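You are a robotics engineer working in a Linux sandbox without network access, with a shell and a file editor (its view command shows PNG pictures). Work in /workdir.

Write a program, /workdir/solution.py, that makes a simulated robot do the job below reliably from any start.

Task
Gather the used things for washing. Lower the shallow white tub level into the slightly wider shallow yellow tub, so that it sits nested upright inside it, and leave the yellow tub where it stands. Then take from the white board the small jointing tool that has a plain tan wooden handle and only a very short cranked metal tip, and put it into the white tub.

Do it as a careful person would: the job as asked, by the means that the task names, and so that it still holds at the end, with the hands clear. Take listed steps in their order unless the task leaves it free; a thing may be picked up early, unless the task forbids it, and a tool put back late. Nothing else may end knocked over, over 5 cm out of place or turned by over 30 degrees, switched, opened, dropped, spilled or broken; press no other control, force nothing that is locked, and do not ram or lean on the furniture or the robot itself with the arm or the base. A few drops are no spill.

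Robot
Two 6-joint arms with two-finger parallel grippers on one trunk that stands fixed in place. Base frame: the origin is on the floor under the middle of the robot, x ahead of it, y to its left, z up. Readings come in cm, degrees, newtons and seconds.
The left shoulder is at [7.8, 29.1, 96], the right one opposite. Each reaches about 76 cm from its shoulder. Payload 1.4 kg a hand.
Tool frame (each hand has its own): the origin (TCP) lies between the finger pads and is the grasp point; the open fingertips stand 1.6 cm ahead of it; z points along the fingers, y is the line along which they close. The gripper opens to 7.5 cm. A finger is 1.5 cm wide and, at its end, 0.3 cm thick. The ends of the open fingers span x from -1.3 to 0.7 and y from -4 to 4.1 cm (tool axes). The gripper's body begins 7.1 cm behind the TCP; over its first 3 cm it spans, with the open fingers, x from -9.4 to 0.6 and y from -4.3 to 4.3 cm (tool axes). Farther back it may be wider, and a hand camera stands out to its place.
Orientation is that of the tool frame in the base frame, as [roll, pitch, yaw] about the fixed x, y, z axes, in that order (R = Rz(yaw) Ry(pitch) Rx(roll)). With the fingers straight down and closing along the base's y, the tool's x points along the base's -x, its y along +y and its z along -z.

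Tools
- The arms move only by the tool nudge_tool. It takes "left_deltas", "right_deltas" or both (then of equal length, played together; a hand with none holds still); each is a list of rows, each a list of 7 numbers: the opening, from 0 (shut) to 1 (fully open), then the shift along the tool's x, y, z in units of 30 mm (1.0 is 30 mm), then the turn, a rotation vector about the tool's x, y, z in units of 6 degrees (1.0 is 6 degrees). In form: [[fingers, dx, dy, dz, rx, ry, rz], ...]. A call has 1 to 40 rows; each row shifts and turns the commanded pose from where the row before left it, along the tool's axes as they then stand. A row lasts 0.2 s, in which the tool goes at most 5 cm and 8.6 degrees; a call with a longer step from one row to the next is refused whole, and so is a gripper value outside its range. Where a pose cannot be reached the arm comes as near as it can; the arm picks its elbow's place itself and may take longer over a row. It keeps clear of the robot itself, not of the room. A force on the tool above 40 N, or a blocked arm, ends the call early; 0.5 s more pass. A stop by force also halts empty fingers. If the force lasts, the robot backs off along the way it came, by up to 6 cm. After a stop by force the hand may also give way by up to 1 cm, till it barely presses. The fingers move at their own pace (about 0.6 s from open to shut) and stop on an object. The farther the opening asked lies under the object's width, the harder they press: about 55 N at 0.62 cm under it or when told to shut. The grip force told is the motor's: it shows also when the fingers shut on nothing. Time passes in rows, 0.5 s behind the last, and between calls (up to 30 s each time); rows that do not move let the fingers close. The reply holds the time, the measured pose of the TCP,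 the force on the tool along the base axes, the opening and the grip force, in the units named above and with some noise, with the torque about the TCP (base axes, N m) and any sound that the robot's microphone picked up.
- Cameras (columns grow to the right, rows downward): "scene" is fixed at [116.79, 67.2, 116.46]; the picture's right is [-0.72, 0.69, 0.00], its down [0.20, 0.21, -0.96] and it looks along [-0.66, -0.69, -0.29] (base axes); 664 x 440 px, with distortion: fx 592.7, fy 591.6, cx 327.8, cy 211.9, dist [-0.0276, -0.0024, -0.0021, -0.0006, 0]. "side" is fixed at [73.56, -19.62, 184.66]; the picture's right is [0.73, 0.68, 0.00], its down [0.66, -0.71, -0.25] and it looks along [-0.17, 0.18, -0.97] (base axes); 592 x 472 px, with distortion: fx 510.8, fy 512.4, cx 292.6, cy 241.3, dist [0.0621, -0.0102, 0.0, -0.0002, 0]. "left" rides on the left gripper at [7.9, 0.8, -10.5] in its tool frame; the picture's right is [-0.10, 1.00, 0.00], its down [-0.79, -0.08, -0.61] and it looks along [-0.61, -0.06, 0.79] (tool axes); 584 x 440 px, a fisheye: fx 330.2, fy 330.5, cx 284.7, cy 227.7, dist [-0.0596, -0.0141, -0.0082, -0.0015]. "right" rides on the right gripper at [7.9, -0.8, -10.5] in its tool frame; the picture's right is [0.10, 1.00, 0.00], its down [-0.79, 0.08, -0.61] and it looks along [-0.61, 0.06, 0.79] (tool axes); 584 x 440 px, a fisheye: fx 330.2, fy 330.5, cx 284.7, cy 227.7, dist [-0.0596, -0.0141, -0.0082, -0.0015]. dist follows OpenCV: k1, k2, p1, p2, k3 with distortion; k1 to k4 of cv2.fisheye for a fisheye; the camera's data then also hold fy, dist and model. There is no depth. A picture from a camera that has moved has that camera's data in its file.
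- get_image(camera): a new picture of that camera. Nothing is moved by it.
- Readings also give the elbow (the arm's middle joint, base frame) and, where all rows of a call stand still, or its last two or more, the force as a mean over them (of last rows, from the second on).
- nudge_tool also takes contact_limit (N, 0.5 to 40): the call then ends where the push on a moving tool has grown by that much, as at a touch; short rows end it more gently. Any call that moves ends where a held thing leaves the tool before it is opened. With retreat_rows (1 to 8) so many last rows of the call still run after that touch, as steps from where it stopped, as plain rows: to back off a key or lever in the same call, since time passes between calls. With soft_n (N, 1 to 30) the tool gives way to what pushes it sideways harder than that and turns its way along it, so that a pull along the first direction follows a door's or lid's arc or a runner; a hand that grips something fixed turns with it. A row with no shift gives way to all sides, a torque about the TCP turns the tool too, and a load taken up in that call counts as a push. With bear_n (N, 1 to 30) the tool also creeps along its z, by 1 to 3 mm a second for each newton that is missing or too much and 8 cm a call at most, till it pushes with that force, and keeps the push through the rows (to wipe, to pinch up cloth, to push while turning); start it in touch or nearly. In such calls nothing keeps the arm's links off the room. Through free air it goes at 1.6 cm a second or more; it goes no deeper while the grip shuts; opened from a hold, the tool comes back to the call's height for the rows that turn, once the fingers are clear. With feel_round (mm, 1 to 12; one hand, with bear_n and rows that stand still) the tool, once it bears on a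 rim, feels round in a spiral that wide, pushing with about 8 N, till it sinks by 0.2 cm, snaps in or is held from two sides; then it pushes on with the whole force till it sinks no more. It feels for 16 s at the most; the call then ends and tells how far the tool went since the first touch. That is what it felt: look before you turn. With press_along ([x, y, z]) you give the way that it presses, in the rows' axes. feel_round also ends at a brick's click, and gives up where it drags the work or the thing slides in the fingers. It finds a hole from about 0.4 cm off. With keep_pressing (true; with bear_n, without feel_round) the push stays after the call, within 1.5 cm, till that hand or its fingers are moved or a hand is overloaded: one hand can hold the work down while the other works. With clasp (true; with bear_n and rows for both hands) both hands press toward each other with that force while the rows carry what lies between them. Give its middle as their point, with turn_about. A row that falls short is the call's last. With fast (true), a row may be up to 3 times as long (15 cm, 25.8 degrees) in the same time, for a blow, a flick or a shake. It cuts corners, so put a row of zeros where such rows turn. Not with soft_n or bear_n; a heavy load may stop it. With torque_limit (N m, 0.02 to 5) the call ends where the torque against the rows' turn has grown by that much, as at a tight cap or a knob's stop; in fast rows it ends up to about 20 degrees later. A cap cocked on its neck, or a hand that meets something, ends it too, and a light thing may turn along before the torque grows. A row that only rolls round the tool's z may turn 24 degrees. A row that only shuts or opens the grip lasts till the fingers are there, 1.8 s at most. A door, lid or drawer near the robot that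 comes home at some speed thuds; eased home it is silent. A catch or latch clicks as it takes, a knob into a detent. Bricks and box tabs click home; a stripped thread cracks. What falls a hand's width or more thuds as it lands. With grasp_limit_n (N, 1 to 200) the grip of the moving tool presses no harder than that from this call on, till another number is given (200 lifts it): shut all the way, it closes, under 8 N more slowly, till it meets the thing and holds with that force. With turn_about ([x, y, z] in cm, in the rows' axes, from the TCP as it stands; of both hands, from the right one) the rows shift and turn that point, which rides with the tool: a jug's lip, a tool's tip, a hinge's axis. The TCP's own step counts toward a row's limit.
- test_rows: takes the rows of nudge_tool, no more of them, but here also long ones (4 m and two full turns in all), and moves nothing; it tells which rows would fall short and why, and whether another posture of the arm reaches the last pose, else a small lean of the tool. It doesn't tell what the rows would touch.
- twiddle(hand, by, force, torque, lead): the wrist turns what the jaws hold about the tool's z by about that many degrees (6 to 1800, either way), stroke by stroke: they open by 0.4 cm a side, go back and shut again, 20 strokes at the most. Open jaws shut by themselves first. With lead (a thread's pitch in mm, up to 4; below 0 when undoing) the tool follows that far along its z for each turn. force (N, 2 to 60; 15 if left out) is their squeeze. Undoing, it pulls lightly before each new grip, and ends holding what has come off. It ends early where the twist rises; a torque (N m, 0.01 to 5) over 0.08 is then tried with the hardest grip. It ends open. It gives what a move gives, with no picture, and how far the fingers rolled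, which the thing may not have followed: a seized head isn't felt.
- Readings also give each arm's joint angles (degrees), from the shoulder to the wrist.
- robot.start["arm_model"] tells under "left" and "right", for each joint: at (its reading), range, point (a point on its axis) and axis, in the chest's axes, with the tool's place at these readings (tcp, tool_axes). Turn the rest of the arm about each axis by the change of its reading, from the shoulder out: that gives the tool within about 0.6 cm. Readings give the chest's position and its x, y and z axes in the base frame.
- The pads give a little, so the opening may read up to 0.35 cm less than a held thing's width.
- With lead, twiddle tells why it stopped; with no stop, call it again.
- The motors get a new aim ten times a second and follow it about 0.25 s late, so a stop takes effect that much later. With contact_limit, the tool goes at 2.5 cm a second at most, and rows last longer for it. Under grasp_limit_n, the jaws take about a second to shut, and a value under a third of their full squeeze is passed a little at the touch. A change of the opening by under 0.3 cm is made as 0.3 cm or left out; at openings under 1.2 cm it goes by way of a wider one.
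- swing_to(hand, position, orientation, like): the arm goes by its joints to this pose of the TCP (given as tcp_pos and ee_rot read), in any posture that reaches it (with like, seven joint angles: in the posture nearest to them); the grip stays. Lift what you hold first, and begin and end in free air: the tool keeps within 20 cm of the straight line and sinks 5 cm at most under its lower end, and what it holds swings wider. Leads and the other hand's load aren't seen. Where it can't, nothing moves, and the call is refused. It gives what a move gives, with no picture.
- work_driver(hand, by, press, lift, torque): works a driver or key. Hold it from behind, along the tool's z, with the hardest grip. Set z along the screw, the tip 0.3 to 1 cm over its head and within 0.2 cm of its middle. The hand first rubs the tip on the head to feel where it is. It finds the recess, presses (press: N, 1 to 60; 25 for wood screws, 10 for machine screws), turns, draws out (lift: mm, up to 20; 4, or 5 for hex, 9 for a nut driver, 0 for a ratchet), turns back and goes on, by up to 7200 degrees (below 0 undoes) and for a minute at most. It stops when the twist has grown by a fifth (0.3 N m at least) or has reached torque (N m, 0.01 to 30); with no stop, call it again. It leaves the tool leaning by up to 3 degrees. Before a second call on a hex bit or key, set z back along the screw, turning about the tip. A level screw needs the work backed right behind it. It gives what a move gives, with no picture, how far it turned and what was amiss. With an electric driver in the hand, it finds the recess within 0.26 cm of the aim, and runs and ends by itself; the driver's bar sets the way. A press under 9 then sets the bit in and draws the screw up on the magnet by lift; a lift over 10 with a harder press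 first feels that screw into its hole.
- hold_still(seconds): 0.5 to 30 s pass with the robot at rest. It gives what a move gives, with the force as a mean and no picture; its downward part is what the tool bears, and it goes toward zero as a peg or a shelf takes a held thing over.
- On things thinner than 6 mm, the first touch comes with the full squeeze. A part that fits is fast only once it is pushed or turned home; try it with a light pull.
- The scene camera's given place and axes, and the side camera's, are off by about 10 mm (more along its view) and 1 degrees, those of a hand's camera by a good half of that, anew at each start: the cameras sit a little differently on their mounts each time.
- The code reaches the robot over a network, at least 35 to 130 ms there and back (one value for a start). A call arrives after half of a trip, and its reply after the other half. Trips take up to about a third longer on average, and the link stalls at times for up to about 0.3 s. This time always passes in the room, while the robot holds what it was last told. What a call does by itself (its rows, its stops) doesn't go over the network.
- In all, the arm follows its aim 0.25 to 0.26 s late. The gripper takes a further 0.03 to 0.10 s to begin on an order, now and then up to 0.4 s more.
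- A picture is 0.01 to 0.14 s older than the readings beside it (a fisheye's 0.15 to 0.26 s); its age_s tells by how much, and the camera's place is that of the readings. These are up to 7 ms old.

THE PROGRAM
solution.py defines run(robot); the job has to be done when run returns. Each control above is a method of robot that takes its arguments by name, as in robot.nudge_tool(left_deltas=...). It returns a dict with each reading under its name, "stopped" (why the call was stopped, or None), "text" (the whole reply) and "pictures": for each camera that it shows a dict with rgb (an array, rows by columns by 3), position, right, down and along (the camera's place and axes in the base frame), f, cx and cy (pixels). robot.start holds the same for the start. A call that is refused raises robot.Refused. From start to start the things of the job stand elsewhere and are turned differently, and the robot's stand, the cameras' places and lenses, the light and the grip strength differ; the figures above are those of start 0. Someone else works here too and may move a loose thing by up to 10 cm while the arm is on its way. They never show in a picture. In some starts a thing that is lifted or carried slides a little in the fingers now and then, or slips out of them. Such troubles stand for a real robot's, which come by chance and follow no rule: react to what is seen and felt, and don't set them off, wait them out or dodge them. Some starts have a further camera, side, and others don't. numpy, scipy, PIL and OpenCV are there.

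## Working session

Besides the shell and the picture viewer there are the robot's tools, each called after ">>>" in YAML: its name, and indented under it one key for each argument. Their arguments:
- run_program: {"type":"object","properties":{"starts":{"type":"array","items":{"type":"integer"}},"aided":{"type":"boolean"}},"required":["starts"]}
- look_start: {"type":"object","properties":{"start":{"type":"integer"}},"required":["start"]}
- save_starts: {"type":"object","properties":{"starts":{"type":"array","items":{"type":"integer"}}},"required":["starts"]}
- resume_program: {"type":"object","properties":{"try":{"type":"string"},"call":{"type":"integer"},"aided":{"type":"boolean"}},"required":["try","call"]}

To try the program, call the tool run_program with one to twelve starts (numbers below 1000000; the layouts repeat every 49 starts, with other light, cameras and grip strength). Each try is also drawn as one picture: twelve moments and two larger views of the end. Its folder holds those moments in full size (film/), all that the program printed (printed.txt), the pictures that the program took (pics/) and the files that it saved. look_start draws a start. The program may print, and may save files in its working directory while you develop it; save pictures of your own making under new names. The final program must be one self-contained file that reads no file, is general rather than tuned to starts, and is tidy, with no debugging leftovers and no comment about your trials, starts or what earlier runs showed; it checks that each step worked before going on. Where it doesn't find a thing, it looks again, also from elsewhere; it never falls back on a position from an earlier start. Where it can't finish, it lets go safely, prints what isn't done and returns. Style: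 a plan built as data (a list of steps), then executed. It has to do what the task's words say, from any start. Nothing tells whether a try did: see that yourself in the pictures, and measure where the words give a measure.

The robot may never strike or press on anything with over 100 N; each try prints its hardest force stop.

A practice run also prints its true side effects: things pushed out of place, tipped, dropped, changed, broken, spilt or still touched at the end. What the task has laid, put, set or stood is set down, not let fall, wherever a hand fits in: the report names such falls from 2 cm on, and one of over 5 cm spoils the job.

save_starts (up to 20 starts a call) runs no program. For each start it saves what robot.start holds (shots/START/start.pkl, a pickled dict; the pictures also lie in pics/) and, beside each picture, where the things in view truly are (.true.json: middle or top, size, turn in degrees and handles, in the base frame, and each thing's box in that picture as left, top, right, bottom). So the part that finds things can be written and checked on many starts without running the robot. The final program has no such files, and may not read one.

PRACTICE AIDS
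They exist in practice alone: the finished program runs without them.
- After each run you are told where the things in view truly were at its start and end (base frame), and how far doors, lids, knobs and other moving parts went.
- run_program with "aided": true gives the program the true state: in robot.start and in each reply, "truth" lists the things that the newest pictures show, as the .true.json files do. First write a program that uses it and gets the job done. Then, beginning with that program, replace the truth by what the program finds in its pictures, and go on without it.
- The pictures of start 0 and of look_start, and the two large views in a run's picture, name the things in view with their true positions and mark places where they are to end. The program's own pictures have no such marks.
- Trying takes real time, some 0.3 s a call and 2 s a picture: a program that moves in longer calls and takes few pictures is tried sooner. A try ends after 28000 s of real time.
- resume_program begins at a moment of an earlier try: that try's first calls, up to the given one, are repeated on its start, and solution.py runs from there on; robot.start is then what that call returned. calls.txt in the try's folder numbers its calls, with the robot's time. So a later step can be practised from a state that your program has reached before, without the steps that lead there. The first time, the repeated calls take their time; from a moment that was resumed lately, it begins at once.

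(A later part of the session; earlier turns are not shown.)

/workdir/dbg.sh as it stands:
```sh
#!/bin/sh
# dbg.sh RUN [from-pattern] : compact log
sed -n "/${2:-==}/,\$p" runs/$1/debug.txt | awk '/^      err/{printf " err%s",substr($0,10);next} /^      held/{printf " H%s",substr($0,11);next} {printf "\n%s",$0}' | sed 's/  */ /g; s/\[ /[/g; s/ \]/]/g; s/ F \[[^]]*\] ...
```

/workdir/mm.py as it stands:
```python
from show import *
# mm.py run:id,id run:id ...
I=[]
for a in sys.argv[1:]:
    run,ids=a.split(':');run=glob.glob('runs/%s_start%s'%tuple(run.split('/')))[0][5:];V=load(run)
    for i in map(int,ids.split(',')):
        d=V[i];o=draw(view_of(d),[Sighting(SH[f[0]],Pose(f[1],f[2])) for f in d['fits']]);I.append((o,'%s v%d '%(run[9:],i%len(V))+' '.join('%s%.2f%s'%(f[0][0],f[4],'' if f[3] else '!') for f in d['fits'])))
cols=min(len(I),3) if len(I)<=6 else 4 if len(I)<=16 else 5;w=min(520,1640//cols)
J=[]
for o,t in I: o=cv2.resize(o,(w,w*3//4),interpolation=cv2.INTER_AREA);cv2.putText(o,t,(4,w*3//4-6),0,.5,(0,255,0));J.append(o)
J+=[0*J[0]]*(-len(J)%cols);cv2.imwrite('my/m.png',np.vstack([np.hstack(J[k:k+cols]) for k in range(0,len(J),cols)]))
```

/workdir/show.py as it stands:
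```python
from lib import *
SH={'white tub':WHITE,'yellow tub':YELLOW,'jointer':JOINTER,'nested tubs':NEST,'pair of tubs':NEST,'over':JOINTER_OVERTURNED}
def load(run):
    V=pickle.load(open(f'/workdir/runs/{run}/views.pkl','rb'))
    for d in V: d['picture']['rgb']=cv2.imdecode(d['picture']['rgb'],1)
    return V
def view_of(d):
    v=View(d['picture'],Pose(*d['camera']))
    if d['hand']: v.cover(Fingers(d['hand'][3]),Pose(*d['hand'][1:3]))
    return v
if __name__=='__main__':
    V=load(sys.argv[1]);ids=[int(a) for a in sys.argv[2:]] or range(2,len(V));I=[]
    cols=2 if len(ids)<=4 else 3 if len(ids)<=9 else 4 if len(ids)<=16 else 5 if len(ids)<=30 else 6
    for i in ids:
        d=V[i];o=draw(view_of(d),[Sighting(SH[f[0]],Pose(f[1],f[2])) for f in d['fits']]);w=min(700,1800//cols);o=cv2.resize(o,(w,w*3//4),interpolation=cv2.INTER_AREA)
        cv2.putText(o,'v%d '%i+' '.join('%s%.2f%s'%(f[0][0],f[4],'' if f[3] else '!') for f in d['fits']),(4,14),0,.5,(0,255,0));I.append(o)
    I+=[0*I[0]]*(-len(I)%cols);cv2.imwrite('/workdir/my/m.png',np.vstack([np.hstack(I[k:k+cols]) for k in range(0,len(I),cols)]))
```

View /workdir/my/m.png

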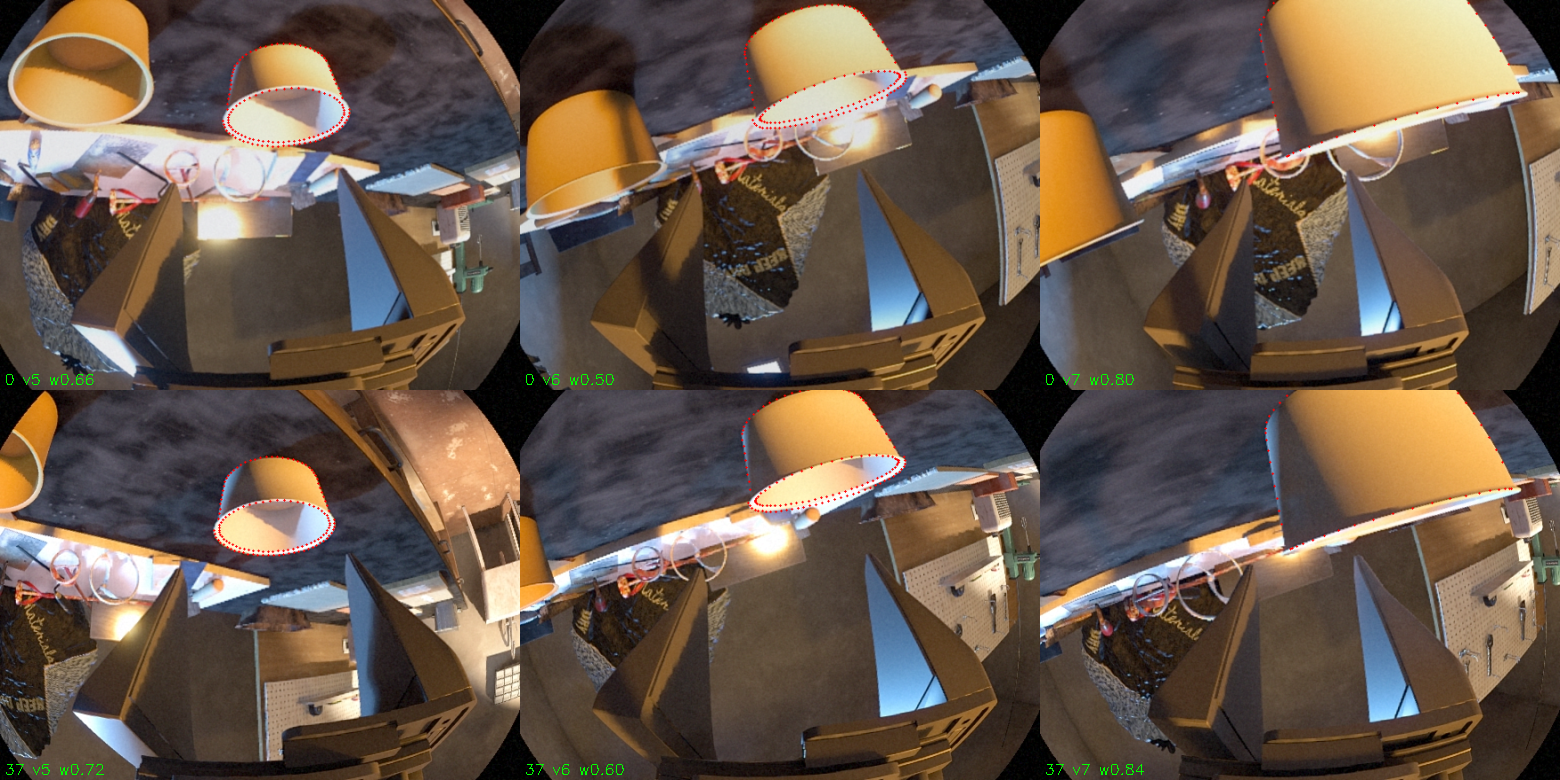

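```bash
cd /workdir && python mm.py 018/9:-2,-1 019/47:-2,-1 019/26:-2,-1 019/32:-2,-1; ./dbg.sh 019_start26 "== pick up the joi" ; ./dbg.sh 019_start47 "== pick up the wh" | head -32
```

```text
== pick up the jointer
 plan 1.1 [7 25.4 -27.1 0.9 35.2 32.1 5.7 1 -1.3]
 plan 3872.2 [10 32.5 -38 -0.4 79.4 45.1 5.8 0.4 1.3]
 #38 t83 r n12 [64.9 -43.3 91.5] w 7.51 g 0.0 err [0 0.1 0.4] 0.1 m 4.6 47
 v18 jointer OK of 10 like 0.68 sc 0.70 seen 1.00 [70 -38.9 81.4] [-1 -4 59] mot 0.010
 #40 t88 r n8 [68.5 -37.6 85.1] w 3.59 g 0.0 err [0.3 0.1 0] 0.6 m 4.1 51
 #41 t89 r n2 [68.4 -37.8 85.2] w 3.59 g 0.0 err [0.2 -0.1 0.1] 0.3 m 4.1 51
 v19 jointer OK of 1 like 0.63 sc 0.69 seen 1.00 [69.6 -38.5 80.8] [-0 -5 59] mot 0.012
 #43 t91 r n1 [67.8 -37.4 84.3] w 3.59 g 0.0 err [-0 0 -0.3] 0.2 m 4.5 52
 #44 t92 r n1 [67.8 -37.4 84.4] w 3.59 g 0.1 err [-0 -0 -0.1] 0.1 m 4.5 52
 v20 jointer OK of 1 like 0.68 sc 0.72 seen 1.00 [69.5 -38.6 80.8] [-0 -5 59] mot 0.014
 #46 t94 r n4 [69.3 -38.3 82] w 3.59 g 0.0 err [0.2 0 0.4] 0.6 m 3.7 51
 #47 t95 r n1 [69.1 -38.2 81.7] w 3.59 g 0.0 err [0 0.1 0] 0.1 m 3.7 51
 v21 jointer OK of 1 like 0.70 sc 0.69 seen 0.91 [69.4 -38.9 80.5] [0 -5 59] mot 0.031
 #49 t97 r n1 [69.1 -38.4 81.7] w 3.59 g 0.0 err [0.1 0.3 0.3] 0.4 m 3.7 51
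 #50 t98 r n1 [69.2 -38.6 81.8] w 3.59 g 0.0 err [0.2 0 0.4] 0.5 m 3.7 51
 #51 t99 r n1 [69.2 -38.5 81.7] w 3.59 g 0.3 err [0.2 0.1 0.4] 0.6 m 3.7 51
 v22 jointer OK of 1 like 0.73 sc 0.70 seen 0.88 [69.4 -38.9 80.6] [0 -6 59] mot 0.036
 #53 t101 r n1 [69.1 -38.6 81.7] w 3.59 g 0.0 err [0.1 0.1 0.3] 0.5 m 3.7 51
 #54 t102 r n1 [69.1 -38.6 81.7] w 3.59 g 0.1 err [0.1 0.1 0.2] 0.1 m 3.7 51
 #55 t103 r n1 [69.2 -38.6 81.7] w 3.59 g 0.1 err [0.2 0 0.3] 0.3 m 3.7 51
 v23 jointer OK of 1 like 0.72 sc 0.71 seen 0.88 [69.4 -39 80.6] [-0 -6 59] mot 0.042
 #57 t105 r n2 [69.3 -38.8 81.7] w 2.44 g 50.8 
 v24 jointer OK of 1 like 0.76 sc 0.75 seen 0.73 [69.8 -39.3 80.6] [0 -6 59] mot 0.033 H [0.8 -0 1] [8 -151 37]
 #59 t107 r n3 [68.4 -38.7 83.8] w 2.44 g 51.2 err [-0.8 0 -1.9] 3.1 m 3.0 51
 v25 jointer OK of 1 like 0.76 sc 0.78 seen 0.73 [68.9 -39.2 82.7] [2 -3 59] mot 0.040 H [0.8 -0.1 1.1] [8 -151 37]
== lay it into the white tub
 plan 0.4 [42.7 31.7 4.8 1 -1.3]
 #61 t113 r n23 [41.2 -13.1 92.8] w 2.44 g 51.1 err [-0.2 -0.2 -0.4] 1.2 m 29.3 32
 v26 jointer OK of 1 like 0.68 sc 0.70 seen 0.73 [41.9 -13.3 91.7] [14 -29 44] mot 0.046 H [0.7 -0 1.1] [8 -151 38]
 v26 pair of tubs NO of 5 like 0.29 sc 0.36 seen 1.00 [40.3 1.8 89.8] [-5 -7 -0] col 1.09
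 v26 pair of tubs OK of 1 like 0.61 sc 0.61 seen 0.76 [45.7 -8.7 86.2] [6 -2 0] col 1.27
 #63 t118 r n6 [46.4 -9.7 91.5] w 2.44 g 51.0 err [-0.1 -0.2 -0.2] 0.8 m 25.5 42
 #64 t119 r n1 [46.5 -9.5 91.8] w 2.44 g 50.6 err [0 0 0.1] 0.4 m 25.5 42
 v27 jointer OK of 1 like 0.65 sc 0.73 seen 0.73 [47.2 -9.5 90.7] [21 -32 42] mot 0.048 H [0.8 -0 1] [8 -151 38]
 v27 pair of tubs OK of 1 like 0.59 sc 0.59 seen 0.62 [45.8 -9 85.7] [6 -0 0] col 1.22
 #66 t121 r n2 [46.8 -9.6 91.1] w 2.44 g 51.0 err [0 0 -0.1] 0.1 m 25.2 43
 v28 jointer OK of 1 like 0.66 sc 0.70 seen 0.73 [47.4 -9.7 90] [22 -31 42] mot 0.046 H [0.8 -0 1] [8 -151 38]
 v28 pair of tubs OK of 1 like 0.50 sc 0.50 seen 0.67 [45.6 -9 85.6] [5 -1 0] col 1.21
 #68 t124 r n9 [46.7 -9 84.7] w 2.44 g 51.4 err [0.1 0.1 -0.1] 0.3 m 27.0 38
 #70 t126 r n2 [46.8 -8.9 84.8] w 3.85 g 0.0 
 #71 t128 r n7 [44.9 -9.8 89.8] w 3.85 g 0.0 err [0.2 -0.1 0.3] 0.6 m 27.9 36
== see that it lies in the tub
 plan 0.0 [9.6 24.8 0.1]
 plan 0.3 [22.1 26.2 -0.6]
 #72 t131 r n10 [42.3 -9.6 98.3] w 7.51 g 0.2 err [0.1 0 0.5] 1.2 m 3.8 11
 v30 pair of tubs OK of 1 like 0.64 sc 0.64 seen 1.00 [45.9 -8.5 85.1] [-1 -2 0] col 1.16
 v30 jointer OK of 1 like 0.54 sc 0.70 seen 1.00 [48.2 -8.5 82.4] [22 -31 41] mot 0.012
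== take the hands clear
 #74 t136 r n12 [30.3 -36.6 101.8] w 7.51 g 0.0 err [0.1 -0.1 -0.2] 0.4 m 12.1 8


== pick up the white tub
 plan 1504.4 [0.6 58 -45 110.8 36.8]
 plan 0.8 [0.4 43.5 -0.4 32.8 -28.8]
 #9 t21 l n8 [62.4 33.7 88.9] w 7.5 g 0.1 err [0 -0.2 -0.6] 0.8 m 7.7 66
 v6 white tub OK of 5 like 0.66 sc 0.73 seen 1.00 [73.3 32.9 81.2] [1 1 -0] col 1.19
 #11 t26 l n9 [69.5 38.5 83.3] w 4.5 g 0.1 err [0 -0.1 -0.2] 0.6 m 2.7 49
 v7 white tub OK of 1 like 0.62 sc 0.62 seen 0.99 [73.8 32.7 81.5] [1 1 0] col 1.12
 #13 t27 l n1 [69.8 38.2 83.5] w 4.5 g 0.0 err [-0.1 -0.1 -0.4] 0.3 m 2.0 44
 #14 t28 l n2 [69.9 38.4 83.9] w 4.5 g 0.1 err [-0 0 0.1] 0.1 m 2.0 44
 v8 white tub OK of 1 like 0.61 sc 0.61 seen 1.00 [73.7 32.6 81.6] [1 1 0] col 1.14
 #16 t31 l n5 [70.2 37.6 80.5] w 4.5 g 0.0 err [-0 -0.1 -0.2] 0.3 m 2.3 46
 #17 t32 l n2 [70 37.7 80.3] w 4.5 g 0.0 err [-0.2 0 -0.4] 0.3 m 2.3 46
 #18 t33 l n1 [69.9 37.6 80.3] w 4.5 g 0.2 err [-0.3 -0.1 -0.4] 0.7 m 2.3 46
 v9 white tub OK of 1 like 0.78 sc 0.78 seen 0.93 [74 32.4 81.5] [1 3 0] col 0.92
 #20 t35 l n2 [70.7 37.6 81] w 4.5 g 0.1 err [0.2 0 0.3] 0.4 m 1.2 37
 #21 t36 l n2 [70.3 37.5 80.5] w 4.5 g 0.1 err [-0.1 -0 -0.2] 0.1 m 1.2 37
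 v10 white tub OK of 1 like 0.76 sc 0.76 seen 0.97 [74.1 32.3 81.6] [2 3 -0] col 0.95
 #23 t38 l n2 [70.4 37.5 80.7] w 0.6 g 59.9 
 #24 t40 l n2 [67.8 37.2 82.2] w 0.6 g 59.4 err [-0.6 -0.1 -1.4] 1.8 m 2.8 50
 v11 white tub OK of 1 like 0.86 sc 0.86 seen 0.86 [71.1 32.1 83.2] [2 3 -0] col 1.03 H [0 -6.1 0.1] [45 -130 -0]
== lower it into the yellow tub
 #26 t45 l n21 [55.9 9.8 90.4] w 0.58 g 60.4 err [-0.3 0 -0.3] 0.7 m 7.2 59
 v12 white tub OK of 1 like 0.79 sc 0.79 seen 0.85 [53.2 4.4 91.4] [2 4 -62] col 0.89 H [0 -6.1 0.3] [45 -129 1]
 v12 yellow tub OK of 1 like 0.79 sc 0.79 seen 0.47 [53.2 4.3 82.3] [-0 1 0] col 0.28
 #28 t47 l n3 [56.2 9.5 89.7] w 0.58 g 60.4 err [0 -0.1 0.1] 0.5 m 8.5 66
 v13 white tub OK of 1 like 0.78 sc 0.78 seen 0.85 [53.4 4.2 90.9] [-0 1 -62] col 0.92 H [0 -6.2 0.3] [45 -129 1]
 v13 yellow tub OK of 1 like 0.72 sc 0.72 seen 0.48 [53.4 4.4 82.4] [-1 2 0] col 0.28
 #30 t50 l n5 [56.4 9.9 86.2] w 0.58 g 59.8 err [0 0.1 0] 0.6 m 9.1 68
 v14 white tub OK of 1 like 0.78 sc 0.78 seen 0.83 [53.7 4.4 87.8] [0 3 -62] col 0.98 H [-0.2 -6.3 0.2] [45 -127 2]
 v14 yellow tub OK of 1 like 0.78 sc 0.78 seen 0.43 [53.6 4.2 82.3] [0 2 0] col -1.00
 #32 t51 l n1 [56.4 9.7 85.5] w 0.58 g 59.7 err [-0.1 0 -0.3] 0.6 m 9.5 67
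```

View /workdir/my/m.png

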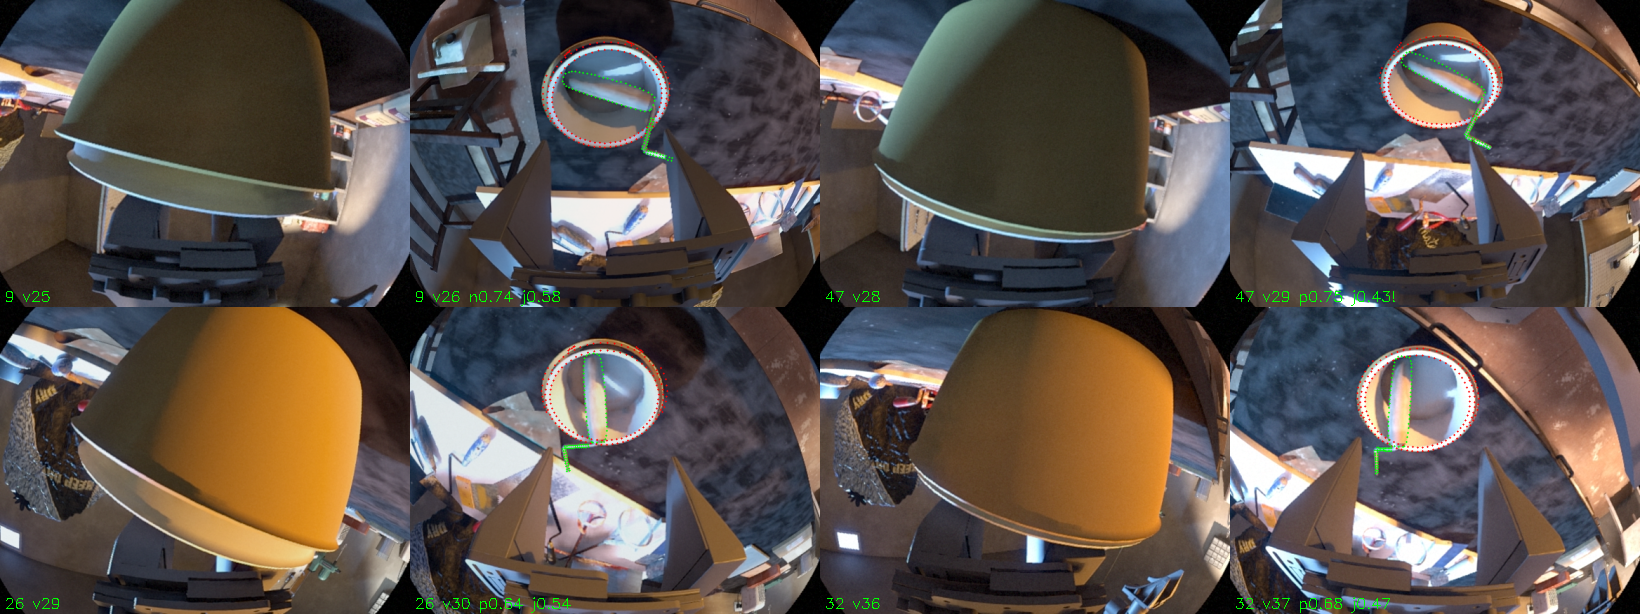

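```bash
cd /workdir && ./dbg.sh 019_start47 "== lower it" | tail -n +11 | grep -v plan | head -64 | cut -c1-130; cat runs/019_start47/*.txt | grep -i -E "moved|someone|person|side eff" | head
```

```text
 v14 yellow tub OK of 1 like 0.78 sc 0.78 seen 0.43 [53.6 4.2 82.3] [0 2 0] col -1.00
 #32 t51 l n1 [56.4 9.7 85.5] w 0.58 g 59.7 err [-0.1 0 -0.3] 0.6 m 9.5 67
 #33 t52 l n2 [56.4 9.7 85.5] w 0.58 g 59.9 err [-0.1 -0 -0.3] 0.4 m 9.5 67
 #34 t54 l n1 [56.4 9.7 85.8] w 0.58 g 59.7 err [-0 0.1 0] 0.3 m 9.5 67
 v15 white tub OK of 1 like 0.65 sc 0.65 seen 0.85 [54 3.4 87.3] [-1 5 -62] col 0.81 H [-0.4 -6.9 1] [44 -125 2]
 v15 yellow tub OK of 1 like 0.73 sc 0.73 seen 0.46 [53.6 4.1 82.3] [0 2 0] col -1.00
 #36 t56 l n2 [56.4 10.6 86] w 0.58 g 60.1 err [0.1 0.1 0] 0.3 m 11.0 66
 v16 white tub OK of 1 like 0.55 sc 0.55 seen 0.95 [54.1 2.5 87.3] [-2 -1 -61] col 0.93 H [-0.6 -8.2 2.1] [44 -127 2]
 v16 yellow tub OK of 1 like 0.63 sc 0.63 seen 0.51 [53.7 4.2 82.3] [-1 2 0] col -1.00
 #38 t59 l n9 [56.1 12.1 83.6] w 0.58 g 60.0 err [0.2 -0.2 0.5] 1.2 m 11.2 66
 #39 t60 l n1 [56.2 12.1 83.5] w 0.58 g 60.1 err [0.2 -0.2 0.5] 1.2 m 11.2 66
 #40 t61 l n2 [56.4 12.2 83.5] w 0.58 g 60.0 err [0.4 -0.1 0.5] 1.3 m 11.2 66
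 #42 t63 l n2 [56.5 12.2 83.6] w 1.57 g 0.1 
 #43 t65 l n8 [54.9 13.6 88.1] w 1.59 g 0.1 err [-0.3 0.1 -0.8] 1.7 m 11.1 64
== see that it is nested
 #44 t68 l n6 [48 5.1 94.3] w 7.5 g 0.0 err [-0.1 -0.1 -0.3] 0.6 m 2.9 23
 v18 pair of tubs OK of 5 like 0.70 sc 0.77 seen 1.00 [52.9 7.8 83.6] [3 -1 0] col 1.19
== find the jointer
 #46 t73 l n14 [30.1 36.4 101.8] w 7.5 g 0.0 err [-0.1 -0 -0.2] 1.3 m 12.1 8
 #47 t75 r n8 [46.8 -29.9 96.1] w 7.5 g 0.0 err [-0.2 0.1 0.1] 0.8 m 6.2 20
 v19 jointer OK of 10 like 0.64 sc 0.65 seen 1.00 [61.4 -30.6 79.7] [-1 -1 15] mot 0.006
 #49 t82 r n6 [54.8 -29.5 91.6] w 7.5 g 0.1 err [-0.3 0.1 0.1] 0.1 m 3.0 25
 v20 jointer OK of 10 like 0.67 sc 0.67 seen 1.00 [61 -30.3 80] [-2 2 14] mot 0.009
== pick up the jointer
 #51 t87 r n6 [55 -31.8 90.4] w 7.5 g 0.0 err [0.3 0.1 -0.5] 0.5 m 6.2 39
 v21 jointer OK of 10 like 0.65 sc 0.66 seen 1.00 [61.2 -30.6 79.8] [-1 0 15] mot 0.008
 #53 t92 r n9 [61.5 -30.4 84] w 5.4 g 0.1 err [0.4 0.3 0.2] 0.7 m 3.3 44
 #54 t93 r n1 [61 -30.6 83.8] w 5.4 g 0.2 err [-0.1 0 -0.1] 0.3 m 3.3 44
 v22 jointer OK of 1 like 0.48 sc 0.59 seen 0.81 [61.1 -30.4 79.6] [-1 -1 15] mot 0.038
 #56 t95 r n5 [61.2 -30.3 80.6] w 5.4 g 0.1 err [0.2 0.2 0.2] 0.6 m 4.5 52
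 #57 t96 r n1 [61 -30.4 80.3] w 5.4 g 0.1 err [-0 0 -0] 0.3 m 4.5 52
 v23 jointer OK of 1 like 0.70 sc 0.74 seen 0.64 [61.2 -30.4 79.5] [-0 -2 15] mot 0.044
 #59 t98 r n2 [61 -30.5 80.3] w 2.46 g 59.9 
 v24 jointer OK of 1 like 0.63 sc 0.64 seen 0.66 [61.2 -30.5 79.6] [0 -2 15] mot 0.067 H [0.1 -0.1 0.7] [0 -155 0]
 #61 t100 r n3 [60.7 -30.4 83.9] w 2.46 g 59.7 err [-0.2 0.1 -0.3] 0.8 m 3.8 46
 v25 jointer OK of 1 like 0.69 sc 0.70 seen 0.65 [61 -30.4 83.2] [-2 -1 16] mot 0.078 H [0 -0 0.8] [-1 -155 -3]
== lay it into the white tub
 #63 t106 r n22 [47.3 3.2 90.5] w 2.46 g 59.8 err [-0.4 0.1 -0.2] 1.0 m 15.6 70
 v26 jointer OK of 1 like 0.55 sc 0.57 seen 0.64 [47.8 3.5 90] [2 -32 37] mot 0.053 H [0.1 -0 0.8] [-1 -156 -2]
 v26 pair of tubs OK of 5 like 0.57 sc 0.64 seen 0.75 [53.1 7.6 84.7] [3 -3 0] col 1.26
 #65 t110 r n7 [52.9 7.3 89.3] w 2.46 g 60.4 err [-0.3 -0.2 -0.1] 0.6 m 9.8 77
 #66 t111 r n1 [53.1 7.5 89.2] w 2.46 g 60.1 err [-0 -0 -0.1] 0.4 m 9.8 77
 v27 jointer OK of 1 like 0.60 sc 0.62 seen 0.65 [53.6 7.7 88.8] [1 -34 36] mot 0.049 H [0.1 -0 0.7] [-1 -155 -3]
 v27 pair of tubs OK of 1 like 0.52 sc 0.52 seen 0.69 [53 7.4 84.6] [4 -4 -0] col 1.14
 #68 t114 r n9 [53.7 8 82.8] w 2.46 g 60.3 err [0.2 0.2 -0] 0.1 m 11.0 69
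 #69 t116 r n2 [53.6 7.9 82.9] w 2.46 g 59.9 err [0.1 0.1 0.1] 0.6 m 11.0 69
 #71 t118 r n2 [53.6 7.9 82.9] w 3.85 g 0.0 
 #72 t120 r n8 [52 6.9 88.1] w 3.85 g 0.1 err [0.2 0.1 0.4] 0.9 m 12.6 73
== see that it lies in the tub
 #73 t125 r n18 [30 -36.2 101.9] w 3.85 g 0.0 err [-0.1 0.3 -0.1] 0.6 m 12.1 8
 #74 t128 l n12 [47.4 7.9 96.5] w 7.5 g 0.1 err [-0.4 0 0.5] 0.3 m 3.0 20
 v29 pair of tubs OK of 1 like 0.75 sc 0.75 seen 1.00 [52.7 7.8 83.4] [3 -1 0] col 1.04
 v29 jointer NO of 1 like 0.43 sc 0.60 seen 0.94 [53.3 8.5 80.5] [-21 -42 32] mot 0.015
== take the hands clear
 #76 t132 l n12 [30.2 36.2 102.1] w 7.5 g 0.0 err [0.1 -0.3 0.1] 0.6 m 12.1 8
```

```bash
cd /workdir && python mm.py 019/47:12,13,14,15,16,17
```

```text
(no output)
```

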